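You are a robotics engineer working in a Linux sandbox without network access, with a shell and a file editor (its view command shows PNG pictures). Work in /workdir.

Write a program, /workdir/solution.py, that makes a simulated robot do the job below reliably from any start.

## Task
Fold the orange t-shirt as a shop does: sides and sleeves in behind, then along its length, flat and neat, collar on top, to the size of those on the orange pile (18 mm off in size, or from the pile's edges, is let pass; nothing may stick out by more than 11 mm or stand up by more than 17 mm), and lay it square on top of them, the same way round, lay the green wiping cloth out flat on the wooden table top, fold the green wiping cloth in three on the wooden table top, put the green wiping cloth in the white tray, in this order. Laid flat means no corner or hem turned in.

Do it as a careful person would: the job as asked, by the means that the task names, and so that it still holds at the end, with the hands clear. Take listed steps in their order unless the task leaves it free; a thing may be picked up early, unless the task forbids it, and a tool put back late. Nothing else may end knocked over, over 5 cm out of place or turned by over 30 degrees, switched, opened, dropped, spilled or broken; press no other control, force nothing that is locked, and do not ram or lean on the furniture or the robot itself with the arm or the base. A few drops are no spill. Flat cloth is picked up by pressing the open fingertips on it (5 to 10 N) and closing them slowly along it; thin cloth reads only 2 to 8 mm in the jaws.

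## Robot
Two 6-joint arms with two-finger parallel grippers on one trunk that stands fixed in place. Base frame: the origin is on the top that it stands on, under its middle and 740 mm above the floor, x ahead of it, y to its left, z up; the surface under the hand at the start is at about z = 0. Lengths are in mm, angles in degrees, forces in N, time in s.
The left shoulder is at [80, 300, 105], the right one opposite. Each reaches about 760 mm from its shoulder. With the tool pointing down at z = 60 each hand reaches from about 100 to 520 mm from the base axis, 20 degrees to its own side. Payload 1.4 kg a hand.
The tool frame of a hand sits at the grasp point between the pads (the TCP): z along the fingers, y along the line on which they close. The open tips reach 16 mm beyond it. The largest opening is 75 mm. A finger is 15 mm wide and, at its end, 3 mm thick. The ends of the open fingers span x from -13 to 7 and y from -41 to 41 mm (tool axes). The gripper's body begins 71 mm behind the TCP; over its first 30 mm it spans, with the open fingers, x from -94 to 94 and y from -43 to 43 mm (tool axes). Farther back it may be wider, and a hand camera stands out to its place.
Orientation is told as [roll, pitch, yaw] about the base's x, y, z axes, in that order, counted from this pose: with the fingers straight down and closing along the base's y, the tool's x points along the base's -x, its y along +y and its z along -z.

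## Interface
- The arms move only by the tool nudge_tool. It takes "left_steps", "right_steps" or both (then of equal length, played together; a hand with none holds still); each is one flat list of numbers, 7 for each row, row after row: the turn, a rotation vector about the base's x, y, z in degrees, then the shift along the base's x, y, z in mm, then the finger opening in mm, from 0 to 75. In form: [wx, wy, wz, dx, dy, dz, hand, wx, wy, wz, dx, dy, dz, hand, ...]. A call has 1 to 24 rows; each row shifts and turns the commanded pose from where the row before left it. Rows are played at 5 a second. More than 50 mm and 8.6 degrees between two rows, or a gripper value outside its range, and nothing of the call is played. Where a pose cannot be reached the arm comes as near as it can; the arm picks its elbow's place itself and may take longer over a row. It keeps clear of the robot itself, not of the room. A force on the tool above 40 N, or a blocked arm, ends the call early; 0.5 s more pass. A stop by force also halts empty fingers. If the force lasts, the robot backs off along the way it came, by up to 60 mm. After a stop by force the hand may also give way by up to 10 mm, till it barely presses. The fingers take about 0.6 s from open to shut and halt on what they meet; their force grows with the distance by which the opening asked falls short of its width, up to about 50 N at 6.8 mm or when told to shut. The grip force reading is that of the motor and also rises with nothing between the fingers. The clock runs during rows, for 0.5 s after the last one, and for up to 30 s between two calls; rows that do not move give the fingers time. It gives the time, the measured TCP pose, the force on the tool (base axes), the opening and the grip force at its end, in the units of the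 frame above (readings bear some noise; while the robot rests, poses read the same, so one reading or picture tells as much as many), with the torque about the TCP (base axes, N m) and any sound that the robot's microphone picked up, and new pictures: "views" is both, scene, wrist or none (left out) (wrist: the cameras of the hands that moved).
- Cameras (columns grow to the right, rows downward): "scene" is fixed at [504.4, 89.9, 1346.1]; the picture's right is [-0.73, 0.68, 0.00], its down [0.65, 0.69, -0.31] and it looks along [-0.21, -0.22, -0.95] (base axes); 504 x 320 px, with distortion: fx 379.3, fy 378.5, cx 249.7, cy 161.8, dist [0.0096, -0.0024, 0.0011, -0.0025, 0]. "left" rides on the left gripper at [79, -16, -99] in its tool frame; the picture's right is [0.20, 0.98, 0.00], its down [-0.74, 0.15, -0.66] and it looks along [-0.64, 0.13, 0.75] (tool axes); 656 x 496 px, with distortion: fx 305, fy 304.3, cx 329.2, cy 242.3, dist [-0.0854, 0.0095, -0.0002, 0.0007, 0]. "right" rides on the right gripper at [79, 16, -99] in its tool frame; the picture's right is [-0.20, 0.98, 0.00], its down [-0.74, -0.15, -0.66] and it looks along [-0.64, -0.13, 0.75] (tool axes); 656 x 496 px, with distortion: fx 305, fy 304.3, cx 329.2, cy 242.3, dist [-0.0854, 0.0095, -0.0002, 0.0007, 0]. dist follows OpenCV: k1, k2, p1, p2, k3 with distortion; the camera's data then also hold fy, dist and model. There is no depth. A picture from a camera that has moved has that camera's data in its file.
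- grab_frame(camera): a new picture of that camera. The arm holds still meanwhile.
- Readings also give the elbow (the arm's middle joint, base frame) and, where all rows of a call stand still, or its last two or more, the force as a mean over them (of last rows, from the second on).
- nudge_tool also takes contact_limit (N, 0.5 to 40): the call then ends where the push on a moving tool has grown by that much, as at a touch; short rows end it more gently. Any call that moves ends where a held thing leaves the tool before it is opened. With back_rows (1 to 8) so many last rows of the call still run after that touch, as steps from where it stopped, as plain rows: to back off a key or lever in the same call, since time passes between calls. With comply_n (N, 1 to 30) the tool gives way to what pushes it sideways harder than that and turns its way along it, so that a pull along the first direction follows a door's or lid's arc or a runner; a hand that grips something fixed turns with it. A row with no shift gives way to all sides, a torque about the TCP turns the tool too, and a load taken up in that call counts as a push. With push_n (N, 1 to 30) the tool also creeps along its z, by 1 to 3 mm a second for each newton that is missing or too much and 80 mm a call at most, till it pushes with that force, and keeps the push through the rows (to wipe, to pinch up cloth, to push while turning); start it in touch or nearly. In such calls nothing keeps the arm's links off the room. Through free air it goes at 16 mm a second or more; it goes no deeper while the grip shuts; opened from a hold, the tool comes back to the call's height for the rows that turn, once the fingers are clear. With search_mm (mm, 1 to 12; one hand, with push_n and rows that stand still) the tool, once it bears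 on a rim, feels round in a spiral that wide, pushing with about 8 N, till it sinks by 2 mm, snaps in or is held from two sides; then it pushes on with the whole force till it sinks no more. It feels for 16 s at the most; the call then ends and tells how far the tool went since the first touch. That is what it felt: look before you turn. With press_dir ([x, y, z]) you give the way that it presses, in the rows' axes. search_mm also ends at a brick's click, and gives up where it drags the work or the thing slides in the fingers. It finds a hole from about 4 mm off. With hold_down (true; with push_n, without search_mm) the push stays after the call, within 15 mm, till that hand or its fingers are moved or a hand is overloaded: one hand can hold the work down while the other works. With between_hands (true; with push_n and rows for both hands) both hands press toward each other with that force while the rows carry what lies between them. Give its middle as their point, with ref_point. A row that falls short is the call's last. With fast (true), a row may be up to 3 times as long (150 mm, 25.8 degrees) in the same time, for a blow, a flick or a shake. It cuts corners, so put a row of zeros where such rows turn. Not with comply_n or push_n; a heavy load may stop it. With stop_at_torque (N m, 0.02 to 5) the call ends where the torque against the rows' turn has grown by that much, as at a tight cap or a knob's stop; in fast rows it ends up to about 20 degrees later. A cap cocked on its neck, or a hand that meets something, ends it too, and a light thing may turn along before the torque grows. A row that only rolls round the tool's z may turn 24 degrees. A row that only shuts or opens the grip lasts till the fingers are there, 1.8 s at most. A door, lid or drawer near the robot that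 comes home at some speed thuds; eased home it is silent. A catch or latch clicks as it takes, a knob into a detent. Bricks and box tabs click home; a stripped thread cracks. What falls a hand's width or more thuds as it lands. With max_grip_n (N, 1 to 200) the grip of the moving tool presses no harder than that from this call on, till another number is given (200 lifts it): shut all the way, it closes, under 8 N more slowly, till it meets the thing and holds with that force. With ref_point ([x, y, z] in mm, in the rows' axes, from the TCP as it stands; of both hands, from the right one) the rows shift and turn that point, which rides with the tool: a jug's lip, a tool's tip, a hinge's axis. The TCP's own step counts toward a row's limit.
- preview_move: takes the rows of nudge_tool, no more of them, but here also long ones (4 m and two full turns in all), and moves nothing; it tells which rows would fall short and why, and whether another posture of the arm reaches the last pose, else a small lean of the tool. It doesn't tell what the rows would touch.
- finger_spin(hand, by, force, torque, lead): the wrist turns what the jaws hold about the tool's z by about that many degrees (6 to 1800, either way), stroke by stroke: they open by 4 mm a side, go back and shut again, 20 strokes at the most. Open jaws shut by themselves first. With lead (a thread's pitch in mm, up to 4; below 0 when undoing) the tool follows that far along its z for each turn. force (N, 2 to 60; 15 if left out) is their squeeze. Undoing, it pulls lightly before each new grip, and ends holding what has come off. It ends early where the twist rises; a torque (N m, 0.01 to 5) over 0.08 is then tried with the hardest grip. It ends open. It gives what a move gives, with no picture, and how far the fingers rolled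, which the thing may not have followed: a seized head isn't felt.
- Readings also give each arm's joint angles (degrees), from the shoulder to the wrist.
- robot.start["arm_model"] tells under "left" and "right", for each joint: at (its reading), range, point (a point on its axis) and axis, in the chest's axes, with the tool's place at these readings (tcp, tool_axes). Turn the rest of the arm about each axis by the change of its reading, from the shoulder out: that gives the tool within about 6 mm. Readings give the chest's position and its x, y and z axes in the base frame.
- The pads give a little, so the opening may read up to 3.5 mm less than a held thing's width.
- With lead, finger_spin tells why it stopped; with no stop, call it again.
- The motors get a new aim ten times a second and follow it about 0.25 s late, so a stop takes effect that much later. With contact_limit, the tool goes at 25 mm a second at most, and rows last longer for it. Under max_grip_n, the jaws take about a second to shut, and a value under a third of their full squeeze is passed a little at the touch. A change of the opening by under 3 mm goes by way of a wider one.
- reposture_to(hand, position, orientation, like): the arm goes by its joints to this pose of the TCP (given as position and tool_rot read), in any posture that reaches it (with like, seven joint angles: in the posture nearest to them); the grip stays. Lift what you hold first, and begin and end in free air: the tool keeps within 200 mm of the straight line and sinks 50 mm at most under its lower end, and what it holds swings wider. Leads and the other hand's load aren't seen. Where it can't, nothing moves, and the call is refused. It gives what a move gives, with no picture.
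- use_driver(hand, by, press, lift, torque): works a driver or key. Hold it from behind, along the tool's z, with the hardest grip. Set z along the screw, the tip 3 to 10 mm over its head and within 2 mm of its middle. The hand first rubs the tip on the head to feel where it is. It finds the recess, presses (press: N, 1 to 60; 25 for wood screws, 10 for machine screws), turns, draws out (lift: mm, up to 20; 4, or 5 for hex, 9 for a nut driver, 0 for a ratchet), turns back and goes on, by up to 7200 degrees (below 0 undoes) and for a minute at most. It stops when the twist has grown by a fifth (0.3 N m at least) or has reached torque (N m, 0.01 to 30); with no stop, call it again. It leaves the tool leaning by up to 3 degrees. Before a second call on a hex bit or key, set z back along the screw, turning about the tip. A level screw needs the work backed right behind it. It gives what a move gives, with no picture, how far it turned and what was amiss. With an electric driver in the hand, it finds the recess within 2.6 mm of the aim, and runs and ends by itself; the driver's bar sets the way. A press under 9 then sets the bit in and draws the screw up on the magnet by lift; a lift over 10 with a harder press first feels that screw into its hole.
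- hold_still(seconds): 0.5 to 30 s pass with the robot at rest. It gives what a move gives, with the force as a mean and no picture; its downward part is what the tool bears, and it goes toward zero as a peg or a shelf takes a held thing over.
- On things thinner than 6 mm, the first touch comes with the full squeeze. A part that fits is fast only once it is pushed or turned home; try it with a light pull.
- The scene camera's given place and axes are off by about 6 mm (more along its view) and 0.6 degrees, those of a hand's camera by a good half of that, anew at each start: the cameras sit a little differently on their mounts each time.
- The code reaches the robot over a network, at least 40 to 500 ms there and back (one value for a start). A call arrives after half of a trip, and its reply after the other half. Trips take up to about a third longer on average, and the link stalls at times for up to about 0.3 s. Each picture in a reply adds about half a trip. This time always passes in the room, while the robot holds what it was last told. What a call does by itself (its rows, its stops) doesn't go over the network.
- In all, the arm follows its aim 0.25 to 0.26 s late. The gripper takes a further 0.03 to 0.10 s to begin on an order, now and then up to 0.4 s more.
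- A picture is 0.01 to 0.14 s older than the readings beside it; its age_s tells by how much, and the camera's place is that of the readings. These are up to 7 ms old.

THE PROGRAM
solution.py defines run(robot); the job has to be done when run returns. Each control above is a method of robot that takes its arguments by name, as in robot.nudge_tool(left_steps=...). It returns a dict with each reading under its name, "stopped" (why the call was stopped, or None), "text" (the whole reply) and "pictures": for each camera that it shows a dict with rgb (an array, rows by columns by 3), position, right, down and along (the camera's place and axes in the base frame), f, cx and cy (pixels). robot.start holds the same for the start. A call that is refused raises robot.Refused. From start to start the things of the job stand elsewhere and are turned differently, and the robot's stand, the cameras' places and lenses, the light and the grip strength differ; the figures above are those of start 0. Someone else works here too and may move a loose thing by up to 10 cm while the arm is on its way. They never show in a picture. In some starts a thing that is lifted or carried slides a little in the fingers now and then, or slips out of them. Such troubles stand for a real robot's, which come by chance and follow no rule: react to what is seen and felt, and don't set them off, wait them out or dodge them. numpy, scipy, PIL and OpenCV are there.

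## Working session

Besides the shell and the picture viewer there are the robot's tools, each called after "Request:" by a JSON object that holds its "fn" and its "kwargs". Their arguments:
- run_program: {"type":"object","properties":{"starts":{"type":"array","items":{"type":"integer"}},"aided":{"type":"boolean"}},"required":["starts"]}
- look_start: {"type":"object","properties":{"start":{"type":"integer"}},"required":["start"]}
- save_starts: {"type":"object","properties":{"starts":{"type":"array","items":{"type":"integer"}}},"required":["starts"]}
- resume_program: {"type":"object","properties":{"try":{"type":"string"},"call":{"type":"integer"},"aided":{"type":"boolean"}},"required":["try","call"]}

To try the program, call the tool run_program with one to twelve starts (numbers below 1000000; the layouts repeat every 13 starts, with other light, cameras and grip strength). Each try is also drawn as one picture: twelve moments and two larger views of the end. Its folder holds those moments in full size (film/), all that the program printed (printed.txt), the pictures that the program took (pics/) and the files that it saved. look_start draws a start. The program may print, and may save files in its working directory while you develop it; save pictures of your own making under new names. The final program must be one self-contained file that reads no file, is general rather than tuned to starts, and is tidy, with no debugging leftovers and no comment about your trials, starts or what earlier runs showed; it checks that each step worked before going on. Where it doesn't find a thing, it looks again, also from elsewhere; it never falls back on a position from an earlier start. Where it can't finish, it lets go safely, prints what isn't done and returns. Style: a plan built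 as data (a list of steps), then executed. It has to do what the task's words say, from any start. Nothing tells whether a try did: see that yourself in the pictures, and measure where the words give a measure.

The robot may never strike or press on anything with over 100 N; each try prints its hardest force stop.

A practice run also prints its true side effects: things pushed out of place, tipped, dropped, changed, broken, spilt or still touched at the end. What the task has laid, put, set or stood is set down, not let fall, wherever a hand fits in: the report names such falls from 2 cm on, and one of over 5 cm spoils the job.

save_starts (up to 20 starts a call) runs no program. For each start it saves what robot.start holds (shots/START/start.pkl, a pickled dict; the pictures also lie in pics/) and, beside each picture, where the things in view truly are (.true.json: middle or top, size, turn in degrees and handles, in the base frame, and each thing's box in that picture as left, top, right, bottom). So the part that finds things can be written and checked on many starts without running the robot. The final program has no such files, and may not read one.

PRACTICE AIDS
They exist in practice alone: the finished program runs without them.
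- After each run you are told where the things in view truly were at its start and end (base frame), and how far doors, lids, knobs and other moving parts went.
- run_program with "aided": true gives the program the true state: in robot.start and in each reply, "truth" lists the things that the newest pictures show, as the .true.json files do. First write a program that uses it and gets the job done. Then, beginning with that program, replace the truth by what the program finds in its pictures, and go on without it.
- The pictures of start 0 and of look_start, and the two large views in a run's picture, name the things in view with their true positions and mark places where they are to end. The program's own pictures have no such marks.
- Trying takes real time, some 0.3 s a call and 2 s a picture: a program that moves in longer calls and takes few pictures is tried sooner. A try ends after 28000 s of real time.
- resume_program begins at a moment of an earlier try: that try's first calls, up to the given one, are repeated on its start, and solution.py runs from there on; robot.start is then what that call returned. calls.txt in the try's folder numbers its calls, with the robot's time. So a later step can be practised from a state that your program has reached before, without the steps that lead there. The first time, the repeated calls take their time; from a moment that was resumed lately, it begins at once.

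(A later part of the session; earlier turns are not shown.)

Request:
{"fn": "run_program", "kwargs": {"starts": [0,1,2,3,4,5,6,7,8,9,10,12], "aided": true}}

```text
start 0: the program ran to its end; ended at 482 s after 364 calls; force stops 3, the hardest at 40 N; side effects: wiper is still touched; picture: runs/020_start0/film.png
truly, at the start (base frame, mm): orange t-shirt middle [423.0, -229.0, 2.0], its own corners (two of the hem, then the upper outer ends) [[686.0, -51.0, 2.0], [679.0, -416.0, 3.0], [291.0, -501.0, 3.0], [301.0, 48.0, 3.0]], the middle of its top edge [199.0, -225.0, 2.0], 100% lying open; green wiping cloth middle [230.0, -614.0, 20.0], its own corners [[243.0, -724.0, 3.0], [199.0, -675.0, 1.0], [108.0, -598.0, 4.0], [307.0, -653.0, 1.0]], 28% lying open; wooden table top top [340.0, -159.0, 0.0], turned 90.0 degrees; wiper tray top [265.0, 266.0, 4.0], turned 76.0 degrees; white tray middle [265.0, 266.0, 13.0], turned 76.0 degrees; folded orange t-shirt middle [554.0, 129.0, 31.0], turned 83.0 degrees; folded orange t-shirt middle [557.0, 143.0, 10.0], turned 80.0 degrees
truly, at the end (base frame, mm): orange t-shirt middle [551.0, 115.0, 50.0], its own corners (two of the hem, then the upper outer ends) [[408.0, 69.0, 44.0], [430.0, 219.0, 43.0], [491.0, 136.0, 46.0], [480.0, 77.0, 50.0]], the middle of its top edge [451.0, 113.0, 48.0], 32% lying open; green wiping cloth middle [279.0, -369.0, 6.0], its own corners [[267.0, -596.0, 26.0], [396.0, -480.0, 1.0], [242.0, -192.0, 1.0], [314.0, -252.0, 1.0]], 57% lying open; wooden table top top [340.0, -159.0, 0.0], turned 90.0 degrees; wiper tray top [265.0, 266.0, 4.0], turned 76.0 degrees; folded orange t-shirt middle [554.0, 129.0, 31.0], turned 83.0 degrees
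Setback in the step 'lay the green cloth out flat': the fingers shut on nothing
Setback in the step 'lay the green cloth out flat': the fingers shut on nothing
Setback in the step 'lay the green cloth out flat': the cloth slipped from the fingers
Setback in the step 'lay the green cloth out flat': left hand out of reach, approached as far as the arm can: row 2 (row 2: the arm would meet the other arm; short by 5.0 mm and 0.0 degrees)
Setback in the step 'lay the green cloth out flat': the green cloth's tail is out of reach

start 1: the program ran to its end; ended at 485 s after 349 calls; force stops 2, the hardest at 40 N; side effects: wiper is still touched; picture: runs/020_start1/film.png
truly, at the start (base frame, mm): orange t-shirt middle [441.0, -249.0, 2.0], its own corners (two of the hem, then the upper outer ends) [[701.0, -67.0, 2.0], [701.0, -431.0, 3.0], [314.0, -524.0, 3.0], [314.0, 26.0, 3.0]], the middle of its top edge [217.0, -249.0, 2.0], 100% lying open; green wiping cloth middle [142.0, -624.0, 16.0], its own corners [[146.0, -738.0, 1.0], [97.0, -679.0, 1.0], [15.0, -573.0, 1.0], [222.0, -669.0, 1.0]], 29% lying open; wooden table top top [340.0, -159.0, 0.0], turned 90.0 degrees; wiper tray top [258.0, 216.0, 4.0], turned -89.0 degrees; white tray middle [258.0, 216.0, 13.0], turned -89.0 degrees; folded orange t-shirt middle [523.0, 164.0, 31.0], turned 100.0 degrees; folded orange t-shirt middle [520.0, 165.0, 10.0], turned 97.0 degrees
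truly, at the end (base frame, mm): orange t-shirt middle [551.0, 141.0, 47.0], its own corners (two of the hem, then the upper outer ends) [[448.0, 32.0, 35.0], [396.0, 188.0, 59.0], [461.0, 176.0, 54.0], [497.0, 143.0, 47.0]], the middle of its top edge [448.0, 108.0, 48.0], 30% lying open; green wiping cloth middle [233.0, -355.0, 170.0], its own corners [[238.0, -466.0, 64.0], [254.0, -544.0, 254.0], [186.0, -254.0, 37.0], [194.0, -165.0, 237.0]], 31% lying open; wooden table top top [340.0, -159.0, 0.0], turned 90.0 degrees; wiper tray top [258.0, 216.0, 4.0], turned -89.0 degrees
Setback in the step 'lay the green cloth out flat': the fingers shut on nothing
Setback in the step 'lay the green cloth out flat': the fingers shut on nothing
Setback in the step 'lay the green cloth out flat': the fingers shut on nothing
Setback in the step 'lay the green cloth out flat': stopped in row 14 (left hand): the held thing left the tool; the commanded pose is now the measured one

start 2: the program ran to its end; ended at 454 s after 336 calls; force stops 0; side effects: wiper is still touched; picture: runs/020_start2/film.png
truly, at the start (base frame, mm): orange t-shirt middle [441.0, -249.0, 2.0], its own corners (two of the hem, then the upper outer ends) [[701.0, -67.0, 2.0], [701.0, -431.0, 3.0], [314.0, -524.0, 3.0], [314.0, 26.0, 3.0]], the middle of its top edge [217.0, -249.0, 2.0], 100% lying open; green wiping cloth middle [171.0, -631.0, 16.0], its own corners [[224.0, -726.0, 1.0], [159.0, -712.0, 1.0], [66.0, -648.0, 1.0], [236.0, -661.0, 3.0]], 27% lying open; wooden table top top [340.0, -159.0, 0.0], turned 90.0 degrees; wiper tray top [258.0, 222.0, 4.0], turned 109.0 degrees; white tray middle [258.0, 222.0, 13.0], turned 109.0 degrees; folded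 orange t-shirt middle [573.0, 213.0, 31.0], turned 93.0 degrees; folded orange t-shirt middle [573.0, 219.0, 10.0], turned 91.0 degrees
truly, at the end (base frame, mm): orange t-shirt middle [631.0, 145.0, 40.0], its own corners (two of the hem, then the upper outer ends) [[518.0, 76.0, 4.0], [495.0, 229.0, 55.0], [583.0, 144.0, 46.0], [585.0, 168.0, 55.0]], the middle of its top edge [528.0, 105.0, 47.0], 26% lying open; green wiping cloth middle [285.0, -411.0, 7.0], its own corners [[271.0, -597.0, 36.0], [240.0, -452.0, 1.0], [313.0, -205.0, 1.0], [338.0, -323.0, 1.0]], 46% lying open; wooden table top top [340.0, -159.0, 0.0], turned 90.0 degrees; wiper tray top [258.0, 222.0, 4.0], turned 109.0 degrees; white tray middle [258.0, 222.0, 13.0], turned 109.0 degrees; folded orange t-shirt middle [573.0, 213.0, 31.0], turned 93.0 degrees
Setback in the step 'lay the green cloth out flat': the green cloth's tail is out of reach
Setback in the step 'lay the green cloth out flat': the fingers shut on nothing
Setback in the step 'lay the green cloth out flat': the green cloth's tail is out of reach
Setback in the step 'lay the green cloth out flat': the fingers shut on nothing

start 3: the program ran to its end; ended at 645 s after 518 calls; force stops 3, the hardest at 40 N; side effects: camp tee on the floor; picture: runs/020_start3/film.png
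truly, at the start (base frame, mm): orange t-shirt middle [391.0, -249.0, 2.0], its own corners (two of the hem, then the upper outer ends) [[651.0, -67.0, 2.0], [651.0, -431.0, 3.0], [264.0, -524.0, 3.0], [264.0, 26.0, 3.0]], the middle of its top edge [167.0, -249.0, 2.0], 100% lying open; green wiping cloth middle [98.0, -620.0, 20.0], its own corners [[127.0, -715.0, 5.0], [67.0, -678.0, 1.0], [-25.0, -602.0, 4.0], [180.0, -660.0, 1.0]], 23% lying open; wooden table top top [290.0, -159.0, 0.0], turned 90.0 degrees; wiper tray top [240.0, 226.0, 4.0], turned 90.0 degrees; white tray middle [240.0, 226.0, 13.0], turned 90.0 degrees; folded orange t-shirt middle [515.0, 91.0, 31.0], turned 91.0 degrees; folded orange t-shirt middle [518.0, 99.0, 10.0], turned 89.0 degrees
truly, at the end (base frame, mm): green wiping cloth middle [438.0, -296.0, 3.0], its own corners [[304.0, -115.0, 4.0], [524.0, -134.0, 18.0], [586.0, -465.0, 1.0], [336.0, -497.0, 1.0]], 93% lying open; wooden table top top [290.0, -159.0, 0.0], turned 90.0 degrees; wiper tray top [240.0, 226.0, 4.0], turned 90.0 degrees; folded orange t-shirt middle [515.0, 91.0, 31.0], turned 91.0 degrees; folded orange t-shirt middle [518.0, 99.0, 10.0], turned 89.0 degrees; white tray middle [240.0, 226.0, 13.0], turned 90.0 degrees
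Setback in the step 'lay the green cloth out flat': the green cloth's tail is out of reach
Setback in the step 'lay the green cloth out flat': the fingers shut on nothing
Setback in the step 'lay the green cloth out flat': the fingers shut on nothing
Setback in the step 'fold the green cloth in three': the fingers shut on nothing
Setback in the step 'fold the green cloth in three': the fingers shut on nothing
Setback in the step 'lay the green cloth out flat': the cloth slipped from the fingers

start 4: the program ran to its end; ended at 473 s after 310 calls; force stops 2, the hardest at 40 N; side effects: wiper is still touched; picture: runs/020_start4/film.png
truly, at the start (base frame, mm): orange t-shirt middle [441.0, -249.0, 2.0], its own corners (two of the hem, then the upper outer ends) [[701.0, -67.0, 2.0], [701.0, -431.0, 3.0], [314.0, -524.0, 3.0], [314.0, 26.0, 3.0]], the middle of its top edge [217.0, -249.0, 2.0], 100% lying open; green wiping cloth middle [200.0, -637.0, 19.0], its own corners [[201.0, -751.0, 8.0], [160.0, -697.0, 1.0], [101.0, -624.0, 1.0], [304.0, -678.0, 1.0]], 27% lying open; wooden table top top [340.0, -159.0, 0.0], turned 90.0 degrees; wiper tray top [267.0, 240.0, 4.0], turned -77.0 degrees; white tray middle [267.0, 240.0, 13.0], turned -77.0 degrees; folded orange t-shirt middle [566.0, 133.0, 31.0], turned 94.0 degrees; folded orange t-shirt middle [566.0, 139.0, 10.0], turned 91.0 degrees
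truly, at the end (base frame, mm): orange t-shirt middle [586.0, 121.0, 51.0], its own corners (two of the hem, then the upper outer ends) [[463.0, 30.0, 53.0], [457.0, 229.0, 55.0], [511.0, 147.0, 55.0], [510.0, 67.0, 53.0]], the middle of its top edge [478.0, 101.0, 47.0], 32% lying open; green wiping cloth middle [288.0, -376.0, 8.0], its own corners [[280.0, -590.0, 31.0], [259.0, -442.0, 1.0], [295.0, -167.0, 9.0], [249.0, -237.0, 27.0]], 38% lying open; wooden table top top [340.0, -159.0, 0.0], turned 90.0 degrees; wiper tray top [267.0, 240.0, 4.0], turned -77.0 degrees; white tray middle [267.0, 240.0, 13.0], turned -77.0 degrees; folded orange t-shirt middle [566.0, 133.0, 31.0], turned 94.0 degrees; folded orange t-shirt middle [566.0, 139.0, 10.0], turned 91.0 degrees
Setback in the step 'lay the green cloth out flat': stopped in row 4 (left hand): the held thing left the tool; the commanded pose is now the measured one
Setback in the step 'lay the green cloth out flat': stopped in row 4 (right hand): the held thing left the tool; the commanded pose is now the measured one
Setback in the step 'lay the green cloth out flat': the fingers shut on nothing

start 5: the program ran to its end; ended at 493 s after 323 calls; force stops 1, the hardest at 40 N; side effects: none; picture: runs/020_start5/film.png
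truly, at the start (base frame, mm): orange t-shirt middle [441.0, -249.0, 2.0], its own corners (two of the hem, then the upper outer ends) [[701.0, -67.0, 2.0], [701.0, -431.0, 3.0], [314.0, -524.0, 3.0], [314.0, 26.0, 3.0]], the middle of its top edge [217.0, -249.0, 2.0], 100% lying open; green wiping cloth middle [137.0, -631.0, 19.0], its own corners [[176.0, -738.0, 6.0], [123.0, -707.0, 1.0], [35.0, -634.0, 1.0], [247.0, -623.0, 1.0]], 27% lying open; wooden table top top [340.0, -159.0, 0.0], turned 90.0 degrees; wiper tray top [290.0, 226.0, 4.0], turned 90.0 degrees; white tray middle [290.0, 226.0, 13.0], turned 90.0 degrees; folded orange t-shirt middle [556.0, 151.0, 31.0], turned 104.0 degrees; folded orange t-shirt middle [554.0, 153.0, 10.0], turned 101.0 degrees
truly, at the end (base frame, mm): orange t-shirt middle [584.0, 164.0, 51.0], its own corners (two of the hem, then the upper outer ends) [[485.0, 50.0, 57.0], [438.0, 244.0, 43.0], [503.0, 192.0, 46.0], [522.0, 144.0, 48.0]], the middle of its top edge [475.0, 146.0, 48.0], 31% lying open; green wiping cloth middle [306.0, -373.0, 5.0], its own corners [[416.0, -173.0, 1.0], [264.0, -272.0, 1.0], [262.0, -607.0, 6.0], [225.0, -402.0, 1.0]], 54% lying open; wooden table top top [340.0, -159.0, 0.0], turned 90.0 degrees; wiper tray top [290.0, 226.0, 4.0], turned 90.0 degrees; white tray middle [290.0, 226.0, 13.0], turned 90.0 degrees; folded orange t-shirt middle [556.0, 151.0, 31.0], turned 104.0 degrees
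Setback in the step 'lay the green cloth out flat': the fingers shut on nothing
Setback in the step 'lay the green cloth out flat': the green cloth's tail is out of reach
Setback in the step 'lay the green cloth out flat': the green cloth's tail is out of reach
Setback in the step 'lay the green cloth out flat': the green cloth's tail is out of reach
Setback in the step 'lay the green cloth out flat': the green cloth's tail is out of reach
Setback in the step 'lay the green cloth out flat': the green cloth shows no corner next to the one in the hand
Setback in the step 'lay the green cloth out flat': the fingers shut on nothing

start 6: the program ran to its end; ended at 640 s after 521 calls; force stops 1, the hardest at 40 N; side effects: camp tee on the floor; wiper is still touched; picture: runs/020_start6/film.png
truly, at the start (base frame, mm): orange t-shirt middle [441.0, -249.0, 2.0], its own corners (two of the hem, then the upper outer ends) [[701.0, -67.0, 2.0], [701.0, -431.0, 3.0], [314.0, -524.0, 3.0], [314.0, 26.0, 3.0]], the middle of its top edge [217.0, -249.0, 2.0], 100% lying open; green wiping cloth middle [216.0, -639.0, 17.0], its own corners [[221.0, -756.0, 8.0], [186.0, -708.0, 1.0], [104.0, -635.0, 1.0], [313.0, -668.0, 2.0]], 30% lying open; wooden table top top [340.0, -159.0, 0.0], turned 90.0 degrees; wiper tray top [251.0, 267.0, 4.0], turned -92.0 degrees; white tray middle [251.0, 267.0, 13.0], turned -92.0 degrees; folded orange t-shirt middle [524.0, 190.0, 31.0], turned 86.0 degrees; folded orange t-shirt middle [526.0, 201.0, 10.0], turned 84.0 degrees
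truly, at the end (base frame, mm): green wiping cloth middle [300.0, -380.0, 7.0], its own corners [[270.0, -449.0, 1.0], [236.0, -507.0, 6.0], [249.0, -228.0, 1.0], [405.0, -192.0, 1.0]], 46% lying open; wooden table top top [340.0, -159.0, 0.0], turned 90.0 degrees; wiper tray top [251.0, 267.0, 4.0], turned -92.0 degrees; folded orange t-shirt middle [524.0, 190.0, 31.0], turned 86.0 degrees; folded orange t-shirt middle [526.0, 201.0, 10.0], turned 84.0 degrees
Setback in the step 'lay the green cloth out flat': the fingers shut on nothing
Setback in the step 'lay the green cloth out flat': the fingers shut on nothing
Setback in the step 'lay the green cloth out flat': the fingers shut on nothing
Setback in the step 'lay the green cloth out flat': the fingers shut on nothing
Setback in the step 'lay the green cloth out flat': the fingers shut on nothing
Setback in the step 'lay the green cloth out flat': the fingers shut on nothing
Setback in the step 'lay the green cloth out flat': the fingers shut on nothing
Setback in the step 'lay the green cloth out flat': the fingers shut on nothing
Setback in the step 'lay the green cloth out flat': the fingers shut on nothing
Setback in the step 'lay the green cloth out flat': the fingers shut on nothing
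Setback in the step 'lay the green cloth out flat': the fingers shut on nothing
Setback in the step 'lay the green cloth out flat': the fingers shut on nothing
Setback in the step 'lay the green cloth out flat': the fingers shut on nothing

start 7: the program ran to its end; ended at 98 s after 64 calls; force stops 0; side effects: none; picture: runs/020_start7/film.png
truly, at the start (base frame, mm): orange t-shirt middle [441.0, -249.0, 2.0], its own corners (two of the hem, then the upper outer ends) [[701.0, -67.0, 2.0], [701.0, -431.0, 3.0], [314.0, -524.0, 3.0], [314.0, 26.0, 3.0]], the middle of its top edge [217.0, -249.0, 2.0], 100% lying open; green wiping cloth middle [178.0, -642.0, 19.0], its own corners [[216.0, -750.0, 1.0], [147.0, -708.0, 1.0], [57.0, -626.0, 1.0], [262.0, -684.0, 1.0]], 28% lying open; wooden table top top [340.0, -159.0, 0.0], turned 90.0 degrees; wiper tray top [290.0, 226.0, 4.0], turned 90.0 degrees; white tray middle [290.0, 226.0, 13.0], turned 90.0 degrees; folded orange t-shirt middle [574.0, 187.0, 31.0], turned 94.0 degrees; folded orange t-shirt middle [573.0, 193.0, 10.0], turned 91.0 degrees
truly, at the end (base frame, mm): orange t-shirt middle [452.0, -172.0, 13.0], its own corners (two of the hem, then the upper outer ends) [[350.0, -287.0, 6.0], [313.0, -113.0, 7.0], [465.0, -188.0, 5.0], [414.0, -125.0, 20.0]], the middle of its top edge [345.0, -192.0, 6.0], 28% lying open; green wiping cloth middle [178.0, -642.0, 19.0], its own corners [[216.0, -750.0, 1.0], [147.0, -708.0, 1.0], [57.0, -626.0, 1.0], [262.0, -684.0, 1.0]], 28% lying open; wooden table top top [340.0, -159.0, 0.0], turned 90.0 degrees; folded orange t-shirt middle [574.0, 187.0, 31.0], turned 94.0 degrees; folded orange t-shirt middle [573.0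, 193.0, 10.0], turned 91.0 degrees; white tray middle [290.0, 226.0, 13.0], turned 90.0 degrees
Setback in the step 'lay the shirt on the pile': the cloth is not where it was seen

start 8: the program ran to its end; ended at 649 s after 414 calls; force stops 2, the hardest at 40 N; side effects: camp tee on the floor; wiper is still touched; picture: runs/020_start8/film.png
truly, at the start (base frame, mm): orange t-shirt middle [401.0, -233.0, 2.0], its own corners (two of the hem, then the upper outer ends) [[662.0, -52.0, 2.0], [659.0, -417.0, 3.0], [272.0, -506.0, 3.0], [276.0, 42.0, 3.0]], the middle of its top edge [177.0, -231.0, 2.0], 100% lying open; green wiping cloth middle [136.0, -647.0, 18.0], its own corners [[155.0, -756.0, 9.0], [110.0, -717.0, 1.0], [3.0, -608.0, 6.0], [206.0, -686.0, 6.0]], 27% lying open; wooden table top top [290.0, -159.0, 0.0], turned 90.0 degrees; wiper tray top [240.0, 226.0, 4.0], turned 90.0 degrees; folded orange t-shirt middle [500.0, 212.0, 31.0], turned 91.0 degrees; folded orange t-shirt middle [502.0, 220.0, 10.0], turned 89.0 degrees; white tray middle [240.0, 226.0, 13.0], turned 90.0 degrees
truly, at the end (base frame, mm): orange t-shirt middle [850.0, -226.0, -717.0], its own corners (two of the hem, then the upper outer ends) [[863.0, -175.0, -738.0], [955.0, -241.0, -738.0], [886.0, -355.0, -739.0], [807.0, -115.0, -739.0]], the middle of its top edge [727.0, -309.0, -738.0], 28% lying open; green wiping cloth middle [310.0, -410.0, 6.0], its own corners [[220.0, -237.0, 6.0], [299.0, -226.0, 12.0], [256.0, -553.0, 1.0], [259.0, -602.0, 14.0]], 57% lying open; wooden table top top [290.0, -159.0, 0.0], turned 90.0 degrees; wiper tray top [240.0, 226.0, 4.0], turned 90.0 degrees; white tray middle [240.0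, 226.0, 13.0], turned 90.0 degrees; folded orange t-shirt middle [500.0, 212.0, 31.0], turned 91.0 degrees; folded orange t-shirt middle [502.0, 220.0, 10.0], turned 89.0 degrees
Setback in the step 'lay the green cloth out flat': the fingers shut on nothing
Setback in the step 'lay the green cloth out flat': stopped in row 1 (left hand): the held thing left the tool; the commanded pose is now the measured one
Setback in the step 'lay the green cloth out flat': stopped in row 4 (right hand): the held thing left the tool; the commanded pose is now the measured one
Setback in the step 'lay the green cloth out flat': the fingers shut on nothing
Setback in the step 'lay the green cloth out flat': the green cloth shows no corner next to the one in the hand
Setback in the step 'lay the green cloth out flat': stopped in row 14 (left hand): the held thing left the tool; the commanded pose is now the measured one
Setback in the step 'lay the green cloth out flat': the green cloth's tail is out of reach

start 9: the program ran to its end; ended at 602 s after 413 calls; force stops 2, the hardest at 40 N; side effects: camp tee on the floor; wiper is still touched; picture: runs/020_start9/film.png
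truly, at the start (base frame, mm): orange t-shirt middle [391.0, -249.0, 2.0], its own corners (two of the hem, then the upper outer ends) [[651.0, -67.0, 2.0], [651.0, -431.0, 3.0], [264.0, -524.0, 3.0], [264.0, 26.0, 3.0]], the middle of its top edge [167.0, -249.0, 2.0], 100% lying open; green wiping cloth middle [108.0, -633.0, 19.0], its own corners [[140.0, -733.0, 1.0], [83.0, -700.0, 1.0], [9.0, -638.0, 3.0], [177.0, -663.0, 3.0]], 27% lying open; wooden table top top [290.0, -159.0, 0.0], turned 90.0 degrees; wiper tray top [240.0, 226.0, 4.0], turned 90.0 degrees; folded orange t-shirt middle [502.0, 145.0, 31.0], turned 99.0 degrees; white tray middle [240.0, 226.0, 13.0], turned 90.0 degrees; folded orange t-shirt middle [499.0, 147.0, 10.0], turned 97.0 degrees
truly, at the end (base frame, mm): orange t-shirt middle [857.0, -259.0, -720.0], its own corners (two of the hem, then the upper outer ends) [[952.0, -295.0, -738.0], [926.0, -350.0, -738.0], [880.0, -415.0, -739.0], [928.0, -226.0, -739.0]], the middle of its top edge [679.0, -287.0, -727.0], 27% lying open; green wiping cloth middle [515.0, -325.0, 15.0], its own corners [[417.0, -412.0, 2.0], [594.0, -533.0, 41.0], [364.0, -294.0, 14.0], [501.0, -110.0, 4.0]], 58% lying open; wooden table top top [290.0, -159.0, 0.0], turned 90.0 degrees; wiper tray top [240.0, 226.0, 4.0], turned 90.0 degrees; folded orange t-shirt middle [525.0, 152.0, 31.0], turned 102.0 degrees; white tray middle [240.0, 226.0, 13.0], turned 90.0 degrees
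Setback in the step 'lay the green cloth out flat': the fingers shut on nothing
Setback in the step 'lay the green cloth out flat': the fingers shut on nothing
Setback in the step 'lay the green cloth out flat': the fingers shut on nothing
Setback in the step 'lay the green cloth out flat': the fingers shut on nothing
Setback in the step 'lay the green cloth out flat': the cloth slipped from the fingers

start 10: the program ran to its end; ended at 515 s after 340 calls; force stops 0; side effects: wiper is still touched; picture: runs/020_start10/film.png
truly, at the start (base frame, mm): orange t-shirt middle [441.0, -249.0, 2.0], its own corners (two of the hem, then the upper outer ends) [[701.0, -67.0, 2.0], [701.0, -431.0, 3.0], [314.0, -524.0, 3.0], [314.0, 26.0, 3.0]], the middle of its top edge [217.0, -249.0, 2.0], 100% lying open; green wiping cloth middle [175.0, -628.0, 16.0], its own corners [[197.0, -733.0, 1.0], [140.0, -693.0, 1.0], [45.0, -611.0, 1.0], [254.0, -658.0, 1.0]], 30% lying open; wooden table top top [340.0, -159.0, 0.0], turned 90.0 degrees; wiper tray top [290.0, 226.0, 4.0], turned 90.0 degrees; white tray middle [290.0, 226.0, 13.0], turned 90.0 degrees; folded orange t-shirt middle [552.0, 226.0, 31.0], turned 97.0 degrees; folded orange t-shirt middle [550.0, 230.0, 10.0], turned 94.0 degrees
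truly, at the end (base frame, mm): orange t-shirt middle [572.0, 224.0, 52.0], its own corners (two of the hem, then the upper outer ends) [[458.0, 132.0, 51.0], [429.0, 283.0, 52.0], [500.0, 264.0, 48.0], [514.0, 221.0, 47.0]], the middle of its top edge [469.0, 207.0, 47.0], 31% lying open; green wiping cloth middle [300.0, -385.0, 7.0], its own corners [[360.0, -229.0, 1.0], [299.0, -329.0, 1.0], [298.0, -611.0, 23.0], [337.0, -392.0, 17.0]], 44% lying open; wooden table top top [340.0, -159.0, 0.0], turned 90.0 degrees; wiper tray top [290.0, 226.0, 4.0], turned 90.0 degrees; white tray middle [290.0, 226.0, 13.0], turned 90.0 degrees; folded orange t-shirt middle [553.0, 226.0, 31.0], turned 96.0 degrees
Setback in the step 'lay the green cloth out flat': the fingers shut on nothing
Setback in the step 'lay the green cloth out flat': the green cloth's tail is out of reach
Setback in the step 'lay the green cloth out flat': the fingers shut on nothing
Setback in the step 'lay the green cloth out flat': the fingers shut on nothing
Setback in the step 'lay the green cloth out flat': the fingers shut on nothing
Setback in the step 'lay the green cloth out flat': right hand out of reach, approached as far as the arm can: row 3 (row 3: the arm would meet the other arm; short by 11.0 mm and 3.0 degrees)
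Setback in the step 'lay the green cloth out flat': stopped in row 4 (right hand): the held thing left the tool; the commanded pose is now the measured one

start 12: the program ran to its end; ended at 162 s after 82 calls; force stops 0; side effects: none; picture: runs/020_start12/film.png
truly, at the start (base frame, mm): orange t-shirt middle [423.0, -234.0, 2.0], its own corners (two of the hem, then the upper outer ends) [[685.0, -55.0, 2.0], [680.0, -420.0, 3.0], [292.0, -507.0, 3.0], [300.0, 42.0, 3.0]], the middle of its top edge [199.0, -231.0, 2.0], 100% lying open; green wiping cloth middle [190.0, -632.0, 21.0], its own corners [[202.0, -729.0, 6.0], [130.0, -676.0, 1.0], [81.0, -585.0, 1.0], [255.0, -700.0, 1.0]], 23% lying open; wooden table top top [340.0, -159.0, 0.0], turned 90.0 degrees; wiper tray top [290.0, 226.0, 4.0], turned 90.0 degrees; white tray middle [290.0, 226.0, 13.0], turned 90.0 degrees; folded orange t-shirt middle [547.0, 225.0, 31.0], turned 93.0 degrees; folded orange t-shirt middle [547.0, 232.0, 10.0], turned 91.0 degrees
truly, at the end (base frame, mm): orange t-shirt middle [384.0, -232.0, 31.0], its own corners (two of the hem, then the upper outer ends) [[384.0, -355.0, 7.0], [388.0, -121.0, 2.0], [384.0, -173.0, 1.0], [393.0, -273.0, 3.0]], the middle of its top edge [357.0, -235.0, 1.0], 18% lying open; green wiping cloth middle [190.0, -632.0, 21.0], its own corners [[202.0, -729.0, 6.0], [130.0, -676.0, 1.0], [81.0, -585.0, 1.0], [255.0, -700.0, 1.0]], 23% lying open; wiper tray top [290.0, 226.0, 4.0], turned 90.0 degrees; white tray middle [290.0, 226.0, 13.0], turned 90.0 degrees; folded orange t-shirt middle [547.0, 225.0, 31.0], turned 93.0 degrees
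Setback in the step 'lay the shirt on the pile': stopped in row 18 (left hand): the arm was blocked; the commanded pose is now the measured one
```

```bash
cd /workdir; for s in 0 1 2 4 5 7 10 12; do echo == $s; sed -n '/STEP turn/,/^LEFT/p' runs/020_start$s/log.txt | grep -E 'packet|block|MISS|held|jaws|settled|SETB|beyond|edge|reg' | cut -c1-260; done
```

```text
== 0
packet [ 558.3 -149.2] 4.7 236 218 0.98
packet [ 447.4 -177.8] -168.4 243 215 0.97
packet [ 447.4 -177.8] -168.4 243 215 0.97
block [543.8 133.5  -7.1] [540.3 135.2  -8.9] [([554.0, 129.0, 31.0], 83.0), ([557.0, 143.0, 10.0], 80.0), ([265.0, 266.0, 13.0], 76.0)]
reg left [549.9  84.5 172. ] pred [-16.2  18.6] 11 [-15.4  18.3   4.4   1.6   0.3   1.4] 0.71
reg left [542.8 -78.1  63. ] pred [-16.5  14.5] 7 [-29.   16.8 -11.7  -4.6   3.9   1.5] 0.58
edge left [521.3 -58.9] [521.4 -59.1] head 12 tool [0.48, -0.3, -0.83] normal 102 fit 0.58
reg right [ 586.6 -251.5   61.3] pred [-22.5   3.8] 9 [-11.    8.7  -8.6   5.4   3.9  -1.6] 0.67
edge right [ 562.2 -257.9] [ 563.8 -258.2] head 12 tool [0.3, 0.06, -0.95] normal -78 fit 0.67
 71 held     t=100.3 |l [ 557.1 -102.5   28.7] err[ 2.4 -5.  12. ] rot[-1.6 -0.8 -0.7] F[ 0.9 -1.7  2.1] w5.4 |r [ 567.6 -244.3    9.3] err[-2.7  1.  -5.1] rot[0.9 1.2 0.2] F[-1.3 -0.6  1.9] w2.5 
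jaws {'left': array([96.3, 85.4]), 'right': array([ 97.8, -86.1])} hang 218
 78 settled  t=112.2 |l [663.4 186.   83.8] err[-2.  -1.5 20.9] rot[-1.8 -0.8 -0.4] F[-3.8  0.1  3.5] w4.9 |r [635.3  21.   63.4] err[-6.4  1.5 -0.7] rot[-0.4  1.   0.7] F[-3.5 -0.7 -0.1] w2.7 
beyond the pile 41
== 1
packet [ 578.  -151.1] 8.1 239 217 0.98
packet [ 441.2 -165.1] -168.1 247 215 0.97
packet [ 441.2 -165.1] -168.1 247 215 0.97
block [531.6 161.7  11.6] [544.8 142.6   6.8] [([523.0, 164.0, 31.0], 100.0), ([520.0, 165.0, 10.0], 97.0), ([258.0, 216.0, 13.0], -89.0)]
reg left [532.2 127.3 186.4] pred [12.4 -1.4] 12 [9.5 2.7 0.1 3.2 1.1 2. ] 0.68
reg left [510.4 -48.9  63.1] pred [10.4  0.7] 6 [  5.2   0.4 -13.5  -8.1   3.   -2.8] 0.7
edge left [516.7 -44.5] [521.6 -44.5] head 12 tool [0.37, -0.25, -0.89] normal 102 fit 0.7
reg right [ 565.2 -228.5   53.7] pred [ 1.1 -7.7] 8 [ -1.   -0.1 -10.    3.1   3.9  -1. ] 0.76
edge right [ 578.4 -240.3] [ 577.7 -238.9] head 52 tool [0.34, 0.43, -0.84] normal -38 fit 0.76
 71 held     t=102.8 |l [521.  -67.4  24.5] err[ 0.  -1.   8.7] rot[-0.9 -0.7 -0.2] F[-2.6  2.6  1.2] w3.4 |r [ 552.3 -220.9   14.1] err[-2.7 -0.6 -0.1] rot[ 0.5 -0.1 -0.2] F[ 2.3 -0.8  2.3] w3.7 
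jaws {'left': array([103.6,  85.5]), 'right': array([ 99.1, -83.4])} hang 225
 78 settled  t=115.0 |l [641.5 234.9  77.8] err[ 2.3 -7.2 15.2] rot[-0.4 -2.  -0.4] F[-3.9 -1.2  1.7] w3.5 |r [654.9  71.1  68.8] err[-6.8  1.3  2.3] rot[-0.4  0.3  1.2] F[-4.9 -2.  -0.4] w3.2 
beyond the pile 24
== 2
packet [ 564.  -150.1] 11.9 238 216 0.97
packet [ 454.5 -181. ] -168.9 244 214 0.96
packet [ 454.5 -181. ] -168.9 244 214 0.96
block [568.  220.7   2.1] [578.8 195.    0.6] [([573.0, 213.0, 31.0], 93.0), ([573.0, 219.0, 10.0], 91.0), ([258.0, 222.0, 13.0], 109.0)]
reg left [582.6 172.1 183.5] pred [-14.4  13.6] 14 [-17.7  21.4  -8.2   5.1   0.1   4. ] 0.55
reg left [547.9 -76.   67.3] pred [-13.4   8.8] 11 [-39.   25.2 -10.5  -6.2   4.2  -7.4] 0.66
edge left [530.3 -63.6] [531.7 -63.4] head 11 tool [0.44, -0.39, -0.81] normal 101 fit 0.66
reg right [ 580.  -259.5   55.5] pred [-21.9   9.5] 8 [ 39.5  26.3  -3.8   6.4   2.6 -11.1] 0.64
edge right [ 569.  -260.7] [ 563.3 -261. ] head 11 tool [0.3, 0.06, -0.95] normal -79 fit 0.64
 73 held     t=104.4 |l [ 576.9 -113.9   45.9] err[ 1.9 -3.7 28.7] rot[-3.  -1.9 -0.6] F[-15.5  11.3   4.2] w2.2 |r [ 515.3 -266.2    7.4] err[-4.3 -0.5 -6.2] rot[-0.2  0.8  0.2] F[-1.6  0.3 -0.7] w2.1 
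MISS ['left', 'right']
reg left [568.  -93.1  47.2] pred [-37.   23.1] 6 [-3.5 32.9  2.5 -4.1  0.3 -1.5] 1.0
edge left [531.7 -63.4] [527.5 -63.1] head 11 tool [0.57, -0.33, -0.75] normal 101 fit 1.0
reg right [ 577.9 -264.    52.1] pred [-21.8   9.3] 8 [12.1  5.8  3.4 -2.5  3.  -0.8] 0.93
edge right [ 563.3 -261. ] [ 565.7 -258. ] head 11 tool [0.3, 0.06, -0.95] normal -79 fit 0.93
 85 held     t=114.8 |l [ 542.  -124.1   32.9] err[ 6.  -2.6 16.2] rot[-2.1 -1.7 -0.1] F[-3.1  1.8  2.1] w8.5 |r [ 548.2 -237.5    9.4] err[-0.4  0.8 -4.6] rot[ 0.7  0.4 -0. ] F[ 1.7 -0.7  0.3] w4.4 
jaws {'left': array([94.3, 81.6]), 'right': array([ 94.4, -77. ])} hang 216
 92 settled  t=128.0 |l [713.  231.7  79.8] err[ -5.3  -7.7 -10.1] rot[-1.8  1.7 -1.3] F[ 2.4 -0.2  1.2] w4.3 |r [702.6  93.5  93.7] err[-7.   3.8  0.1] rot[-0.8  0.6  1. ] F[2.7 1.8 0.5] w4.0 
beyond the pile 57
== 4
packet [ 583.5 -143.2] 10.7 244 228 0.94
packet [ 437.7 -168.7] -177.6 243 226 0.96
packet [ 437.7 -168.7] -177.6 243 226 0.96
block [574.1 152.5   1.4] [584.4 143.5   0.2] [([566.0, 133.0, 31.0], 94.0), ([566.0, 139.0, 10.0], 91.0), ([267.0, 240.0, 13.0], -77.0)]
reg left [567.5 101.  183.4] pred [ 6.4 21.5] 11 [ 4.3 23.4  7.9 -0.3  1.5  2.2] 0.71
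reg left [533.3 -80.2  54. ] pred [ 4.2 24.7] 7 [-6.4 35.4 -7.5  2.4  6.9 -4.5] 0.41
edge left [549.4 -56.4] [560.  -60.4] head -38 tool [0.43, -0.33, -0.84] normal 52 fit 0.41
reg right [ 546.1 -274.9   50.3] pred [ 0.4 21.6] 8 [ 0.6 16.1 -7.7  1.   6.6  4.1] 0.46
edge right [ 558.5 -268.6] [ 554.3 -267.4] head 42 tool [0.34, 0.31, -0.89] normal -48 fit 0.46
 68 held     t=110.7 |l [ 548.6 -125.    35.4] err[ 0.5 -5.5 18.5] rot[-2.4 -1.3 -1. ] F[-4.8  2.8  2.4] w4.7 |r [ 530.6 -260.3   13.7] err[-2.8  1.1 -0. ] rot[ 0.3  0.9 -0.3] F[-2.5  0.8  1.2] w3.1 
jaws {'left': array([107.6,  86. ]), 'right': array([ 93. , -86.6])} hang 222
 75 settled  t=123.8 |l [689.5 208.6  69.9] err[-4.2 -1.9  6.2] rot[-0.6  0.3 -1. ] F[-4.1  0.1 -0.3] w4.3 |r [675.3  46.3  74.3] err[-2.   2.   8.8] rot[ 0.3 -1.1  0.9] F[-4.2 -2.1 -0.8] w3.1 
beyond the pile 30
== 5
packet [ 586.  -141.1] 17.6 244 228 0.96
packet [ 441.1 -176.5] -170.9 242 222 0.97
packet [ 441.1 -176.5] -170.9 242 222 0.97
block [579.7 157.2  10.7] [591.8 157.2   8.8] [([556.0, 151.0, 31.0], 104.0), ([554.0, 153.0, 10.0], 101.0), ([290.0, 226.0, 13.0], 90.0)]
reg left [567.3 116.5 191.4] pred [16.9  1.6] 12 [14.2  1.7 13.2 -4.9  3.4  4. ] 0.77
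reg left [506.5 -63.1  65.5] pred [15.   4.9] 6 [ 14.4   8.8 -11.1  -5.7   3.7  -0.2] 0.8
edge left [519.2 -57.2] [522.7 -56.5] head 9 tool [0.4, -0.26, -0.88] normal 99 fit 0.8
reg right [ 529.8 -270.5   58.9] pred [13.5  6.6] 7 [ 8.6  3.9 -4.9  2.3  2.5  1.4] 0.92
edge right [ 536.  -268.6] [ 535.2 -269.8] head -26 tool [0.13, 0.03, -0.99] normal -116 fit 0.92
 70 held     t=110.1 |l [514.1 -90.3  21.8] err[ 2.3 -3.3  5.9] rot[-0.9 -0.9 -0.1] F[-1.8  1.2  0.3] w3.1 |r [ 536.3 -247.    17. ] err[-2.1  2.4  3.1] rot[ 0.7 -0.1  0.1] F[-1.   0.   0.2] w4.0 
jaws {'left': array([99.6, 89.6]), 'right': array([ 93.6, -90.9])} hang 218
 77 settled  t=122.8 |l [665.5 261.2  70.4] err[ 0.6 -1.1  7. ] rot[ 0.2 -0.7 -0.8] F[-5.2 -1.6 -1.3] w3.0 |r [686.2  89.1  77.9] err[-3.   5.6  3.9] rot[-0.4 -0.1  0.8] F[-3.4 -1.6 -0.2] w3.5 
beyond the pile 32
== 7
packet [ 567.4 -161.4] 15.8 244 217 0.97
packet [ 444.8 -181.3] -167.5 250 212 0.98
packet [ 444.8 -181.3] -167.5 250 212 0.98
block [588.1 183.3   1.9] [586.5 183.    1.7] [([574.0, 187.0, 31.0], 94.0), ([573.0, 193.0, 10.0], 91.0), ([290.0, 226.0, 13.0], 90.0)]
reg left [584.9 147.7 185.8] pred [2.3 5. ] 13 [ 2.7  5.1 13.6 -3.2  1.8  0.8] 0.87
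reg left [520.5 -63.7  66.5] pred [2.8 0.7] 7 [  6.8  -5.3 -11.9  -6.9   2.5  -0.2] 0.72
edge left [520.5 -60.8] [522.3 -60. ] head 12 tool [0.39, -0.33, -0.86] normal 102 fit 0.72
reg right [ 554.3 -257.    48.1] pred [ 5.  -2.8] 8 [ -4.5 -19.5  -4.9   3.    4.3  -1.6] 0.55
edge right [ 564.4 -259.7] None head 12 tool [0.2, 0.04, -0.98] normal -78 fit 0.55
SETBACK the cloth is not where it was seen
== 10
packet [ 588.6 -134. ] 20.0 245 223 0.96
packet [ 434.9 -158.7] -168.5 250 220 0.95
packet [ 434.9 -158.7] -168.5 250 220 0.95
block [582.3 237.8   5.1] [575.9 225.1   3.5] [([552.0, 226.0, 31.0], 97.0), ([550.0, 230.0, 10.0], 94.0), ([290.0, 226.0, 13.0], 90.0)]
reg left [566.8 206.3 178.3] pred [23.6 -1.6] 13 [25.3  1.8 12.   1.3  0.4  1.4] 0.65
reg left [488.4 -46.7  61.3] pred [26.3  4.1] 7 [28.2  9.8 -9.2 -5.9  2.1 -6. ] 0.67
edge left [512.6 -39. ] [514.4 -40.6] head 12 tool [0.27, -0.29, -0.92] normal 102 fit 0.67
reg right [ 533.6 -228.9   50.9] pred [29.1  4.6] 7 [30.9 14.4 -8.3  3.7  2.2  2.9] 0.69
edge right [ 572.9 -234.5] [ 569.  -233.2] head 52 tool [0.19, 0.24, -0.95] normal -38 fit 0.69
 71 held     t=115.2 |l [490.7 -74.5  15.8] err[ 0.1 -2.6  0.4] rot[-0.5  0.  -0.2] F[-1.3  1.3  0.2] w3.4 |r [ 512.9 -230.9   12.1] err[-1.8 -2.  -1.4] rot[ 0.1  0.8 -0.3] F[-3.2  0.5  0.7] w3.5 
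jaws {'left': array([101.5,  83.8]), 'right': array([ 97.2, -82.8])} hang 224
 78 settled  t=129.2 |l [649.1 313.9  69.9] err[0.5 0.6 6.7] rot[-0.  -0.8 -0.4] F[-4.5 -0.9 -1.1] w3.4 |r [652.4 148.2 109.2] err[-9.   6.6  3.2] rot[-0.8  0.5  1.2] F[ 0.6  2.3 -0.5] w3.0 
beyond the pile 24
== 12
packet [ 578.  -154.7] 14.7 252 219 0.96
packet [ 439.3 -158.1] -171.0 249 214 0.96
packet [ 439.3 -158.1] -171.0 249 214 0.96
block [554.  236.4   2.8] [565.1 225.1   6.4] [([547.0, 225.0, 31.0], 93.0), ([547.0, 232.0, 10.0], 91.0), ([290.0, 226.0, 13.0], 90.0)]
reg left [550.7 203.4 185.9] pred [4.9 1.5] 13 [ 2.   4.4  8.9 -1.   1.2  1.2] 0.73
reg left [520.  -50.1  60.3] pred [3.7 4. ] 7 [ -0.3   9.5 -11.7  -7.5   4.4  -1. ] 0.5
edge left [522.1 -45.4] [528.5 -45. ] head 9 tool [0.4, -0.26, -0.88] normal 99 fit 0.5
reg right [ 548.1 -231.2   51.4] pred [ 4.5 -3. ] 8 [11.   1.3 -9.8  6.7  2.9 -1.8] 0.74
edge right [ 553.  -240.2] [ 558.8 -239.9] head 9 tool [0.21, 0.03, -0.98] normal -81 fit 0.74
 71 held     t=135.4 |l [534.8 -81.4  22.8] err[ 2.5 -5.3  6.8] rot[-1.5 -1.  -0.2] F[ 1.1 -0.7  2.2] w2.7 |r [ 543.1 -218.7   15.6] err[-1.3  0.8  1.6] rot[-0.   0.3 -0.2] F[-2.9 -0.4  1. ] w4.8 
jaws {'left': array([105.9,  81.8]), 'right': array([105.2, -83.5])} hang 230
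 77 carry    t=149.8 |l [592.8 300.7 110.6] err[0. 0. 0.] rot[0. 0. 0.] F[ 2.6  0.2 -0.3] w2.4 |r [600.3 152.1 109. ] err[0. 0. 0.] rot[0. 0. 0.] F[0.8 0.3 0.6] w3.1 stopped in row 18 (left hand): the arm was blocked; the commanded pose is now the measured one
SETBACK stopped in row 18 (left hand): the arm was blocked; the commanded pose is now the measured one
```

```bash
cd /workdir; cat tools/wr.py | head -30; python3 tools/wr.py 020 400 4 piletop,pileside 0 1 2 4 5 10
```

```text
import sys,glob,os
from PIL import Image, ImageDraw
# wr.py RUN W COLS tags(comma) starts... ; wrist pictures turned upright, upper part only
run,w,cols,tags=sys.argv[1],int(sys.argv[2]),int(sys.argv[3]),sys.argv[4].split(','); H=int(os.environ.get('H',330)); h=int(w*H/656); cells=[]
for s in sys.argv[5:]:
    fs=[f for f in sorted(glob.glob(f'/workdir/runs/{run}_start{s}/w_*.png')) if f[:-4].split('_')[-1] in tags][int(os.environ.get('SKIP',0)):][:int(os.environ.get('MAX',cols))]
    cells+=fs+[None]*(-len(fs)%cols)
W=Image.new('RGB',(w*cols,h*(len(cells)//cols)))
for k,f in enumerate(cells):
    if f:
        im=Image.open(f).crop((0,0,656,H)).rotate(180).resize((w,h),Image.LANCZOS).point(lambda v:int(255*(v/255)**0.75))
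        ImageDraw.Draw(im).text((3,3),f.split('/')[-2][9:]+' '+f.split('/')[-1][2:-4],fill=(0,0,255)); W.paste(im,(w*(k%cols),h*(k//cols)))
W.save('/workdir/v/a.png'); print(W.size)
(1600, 1206)
```

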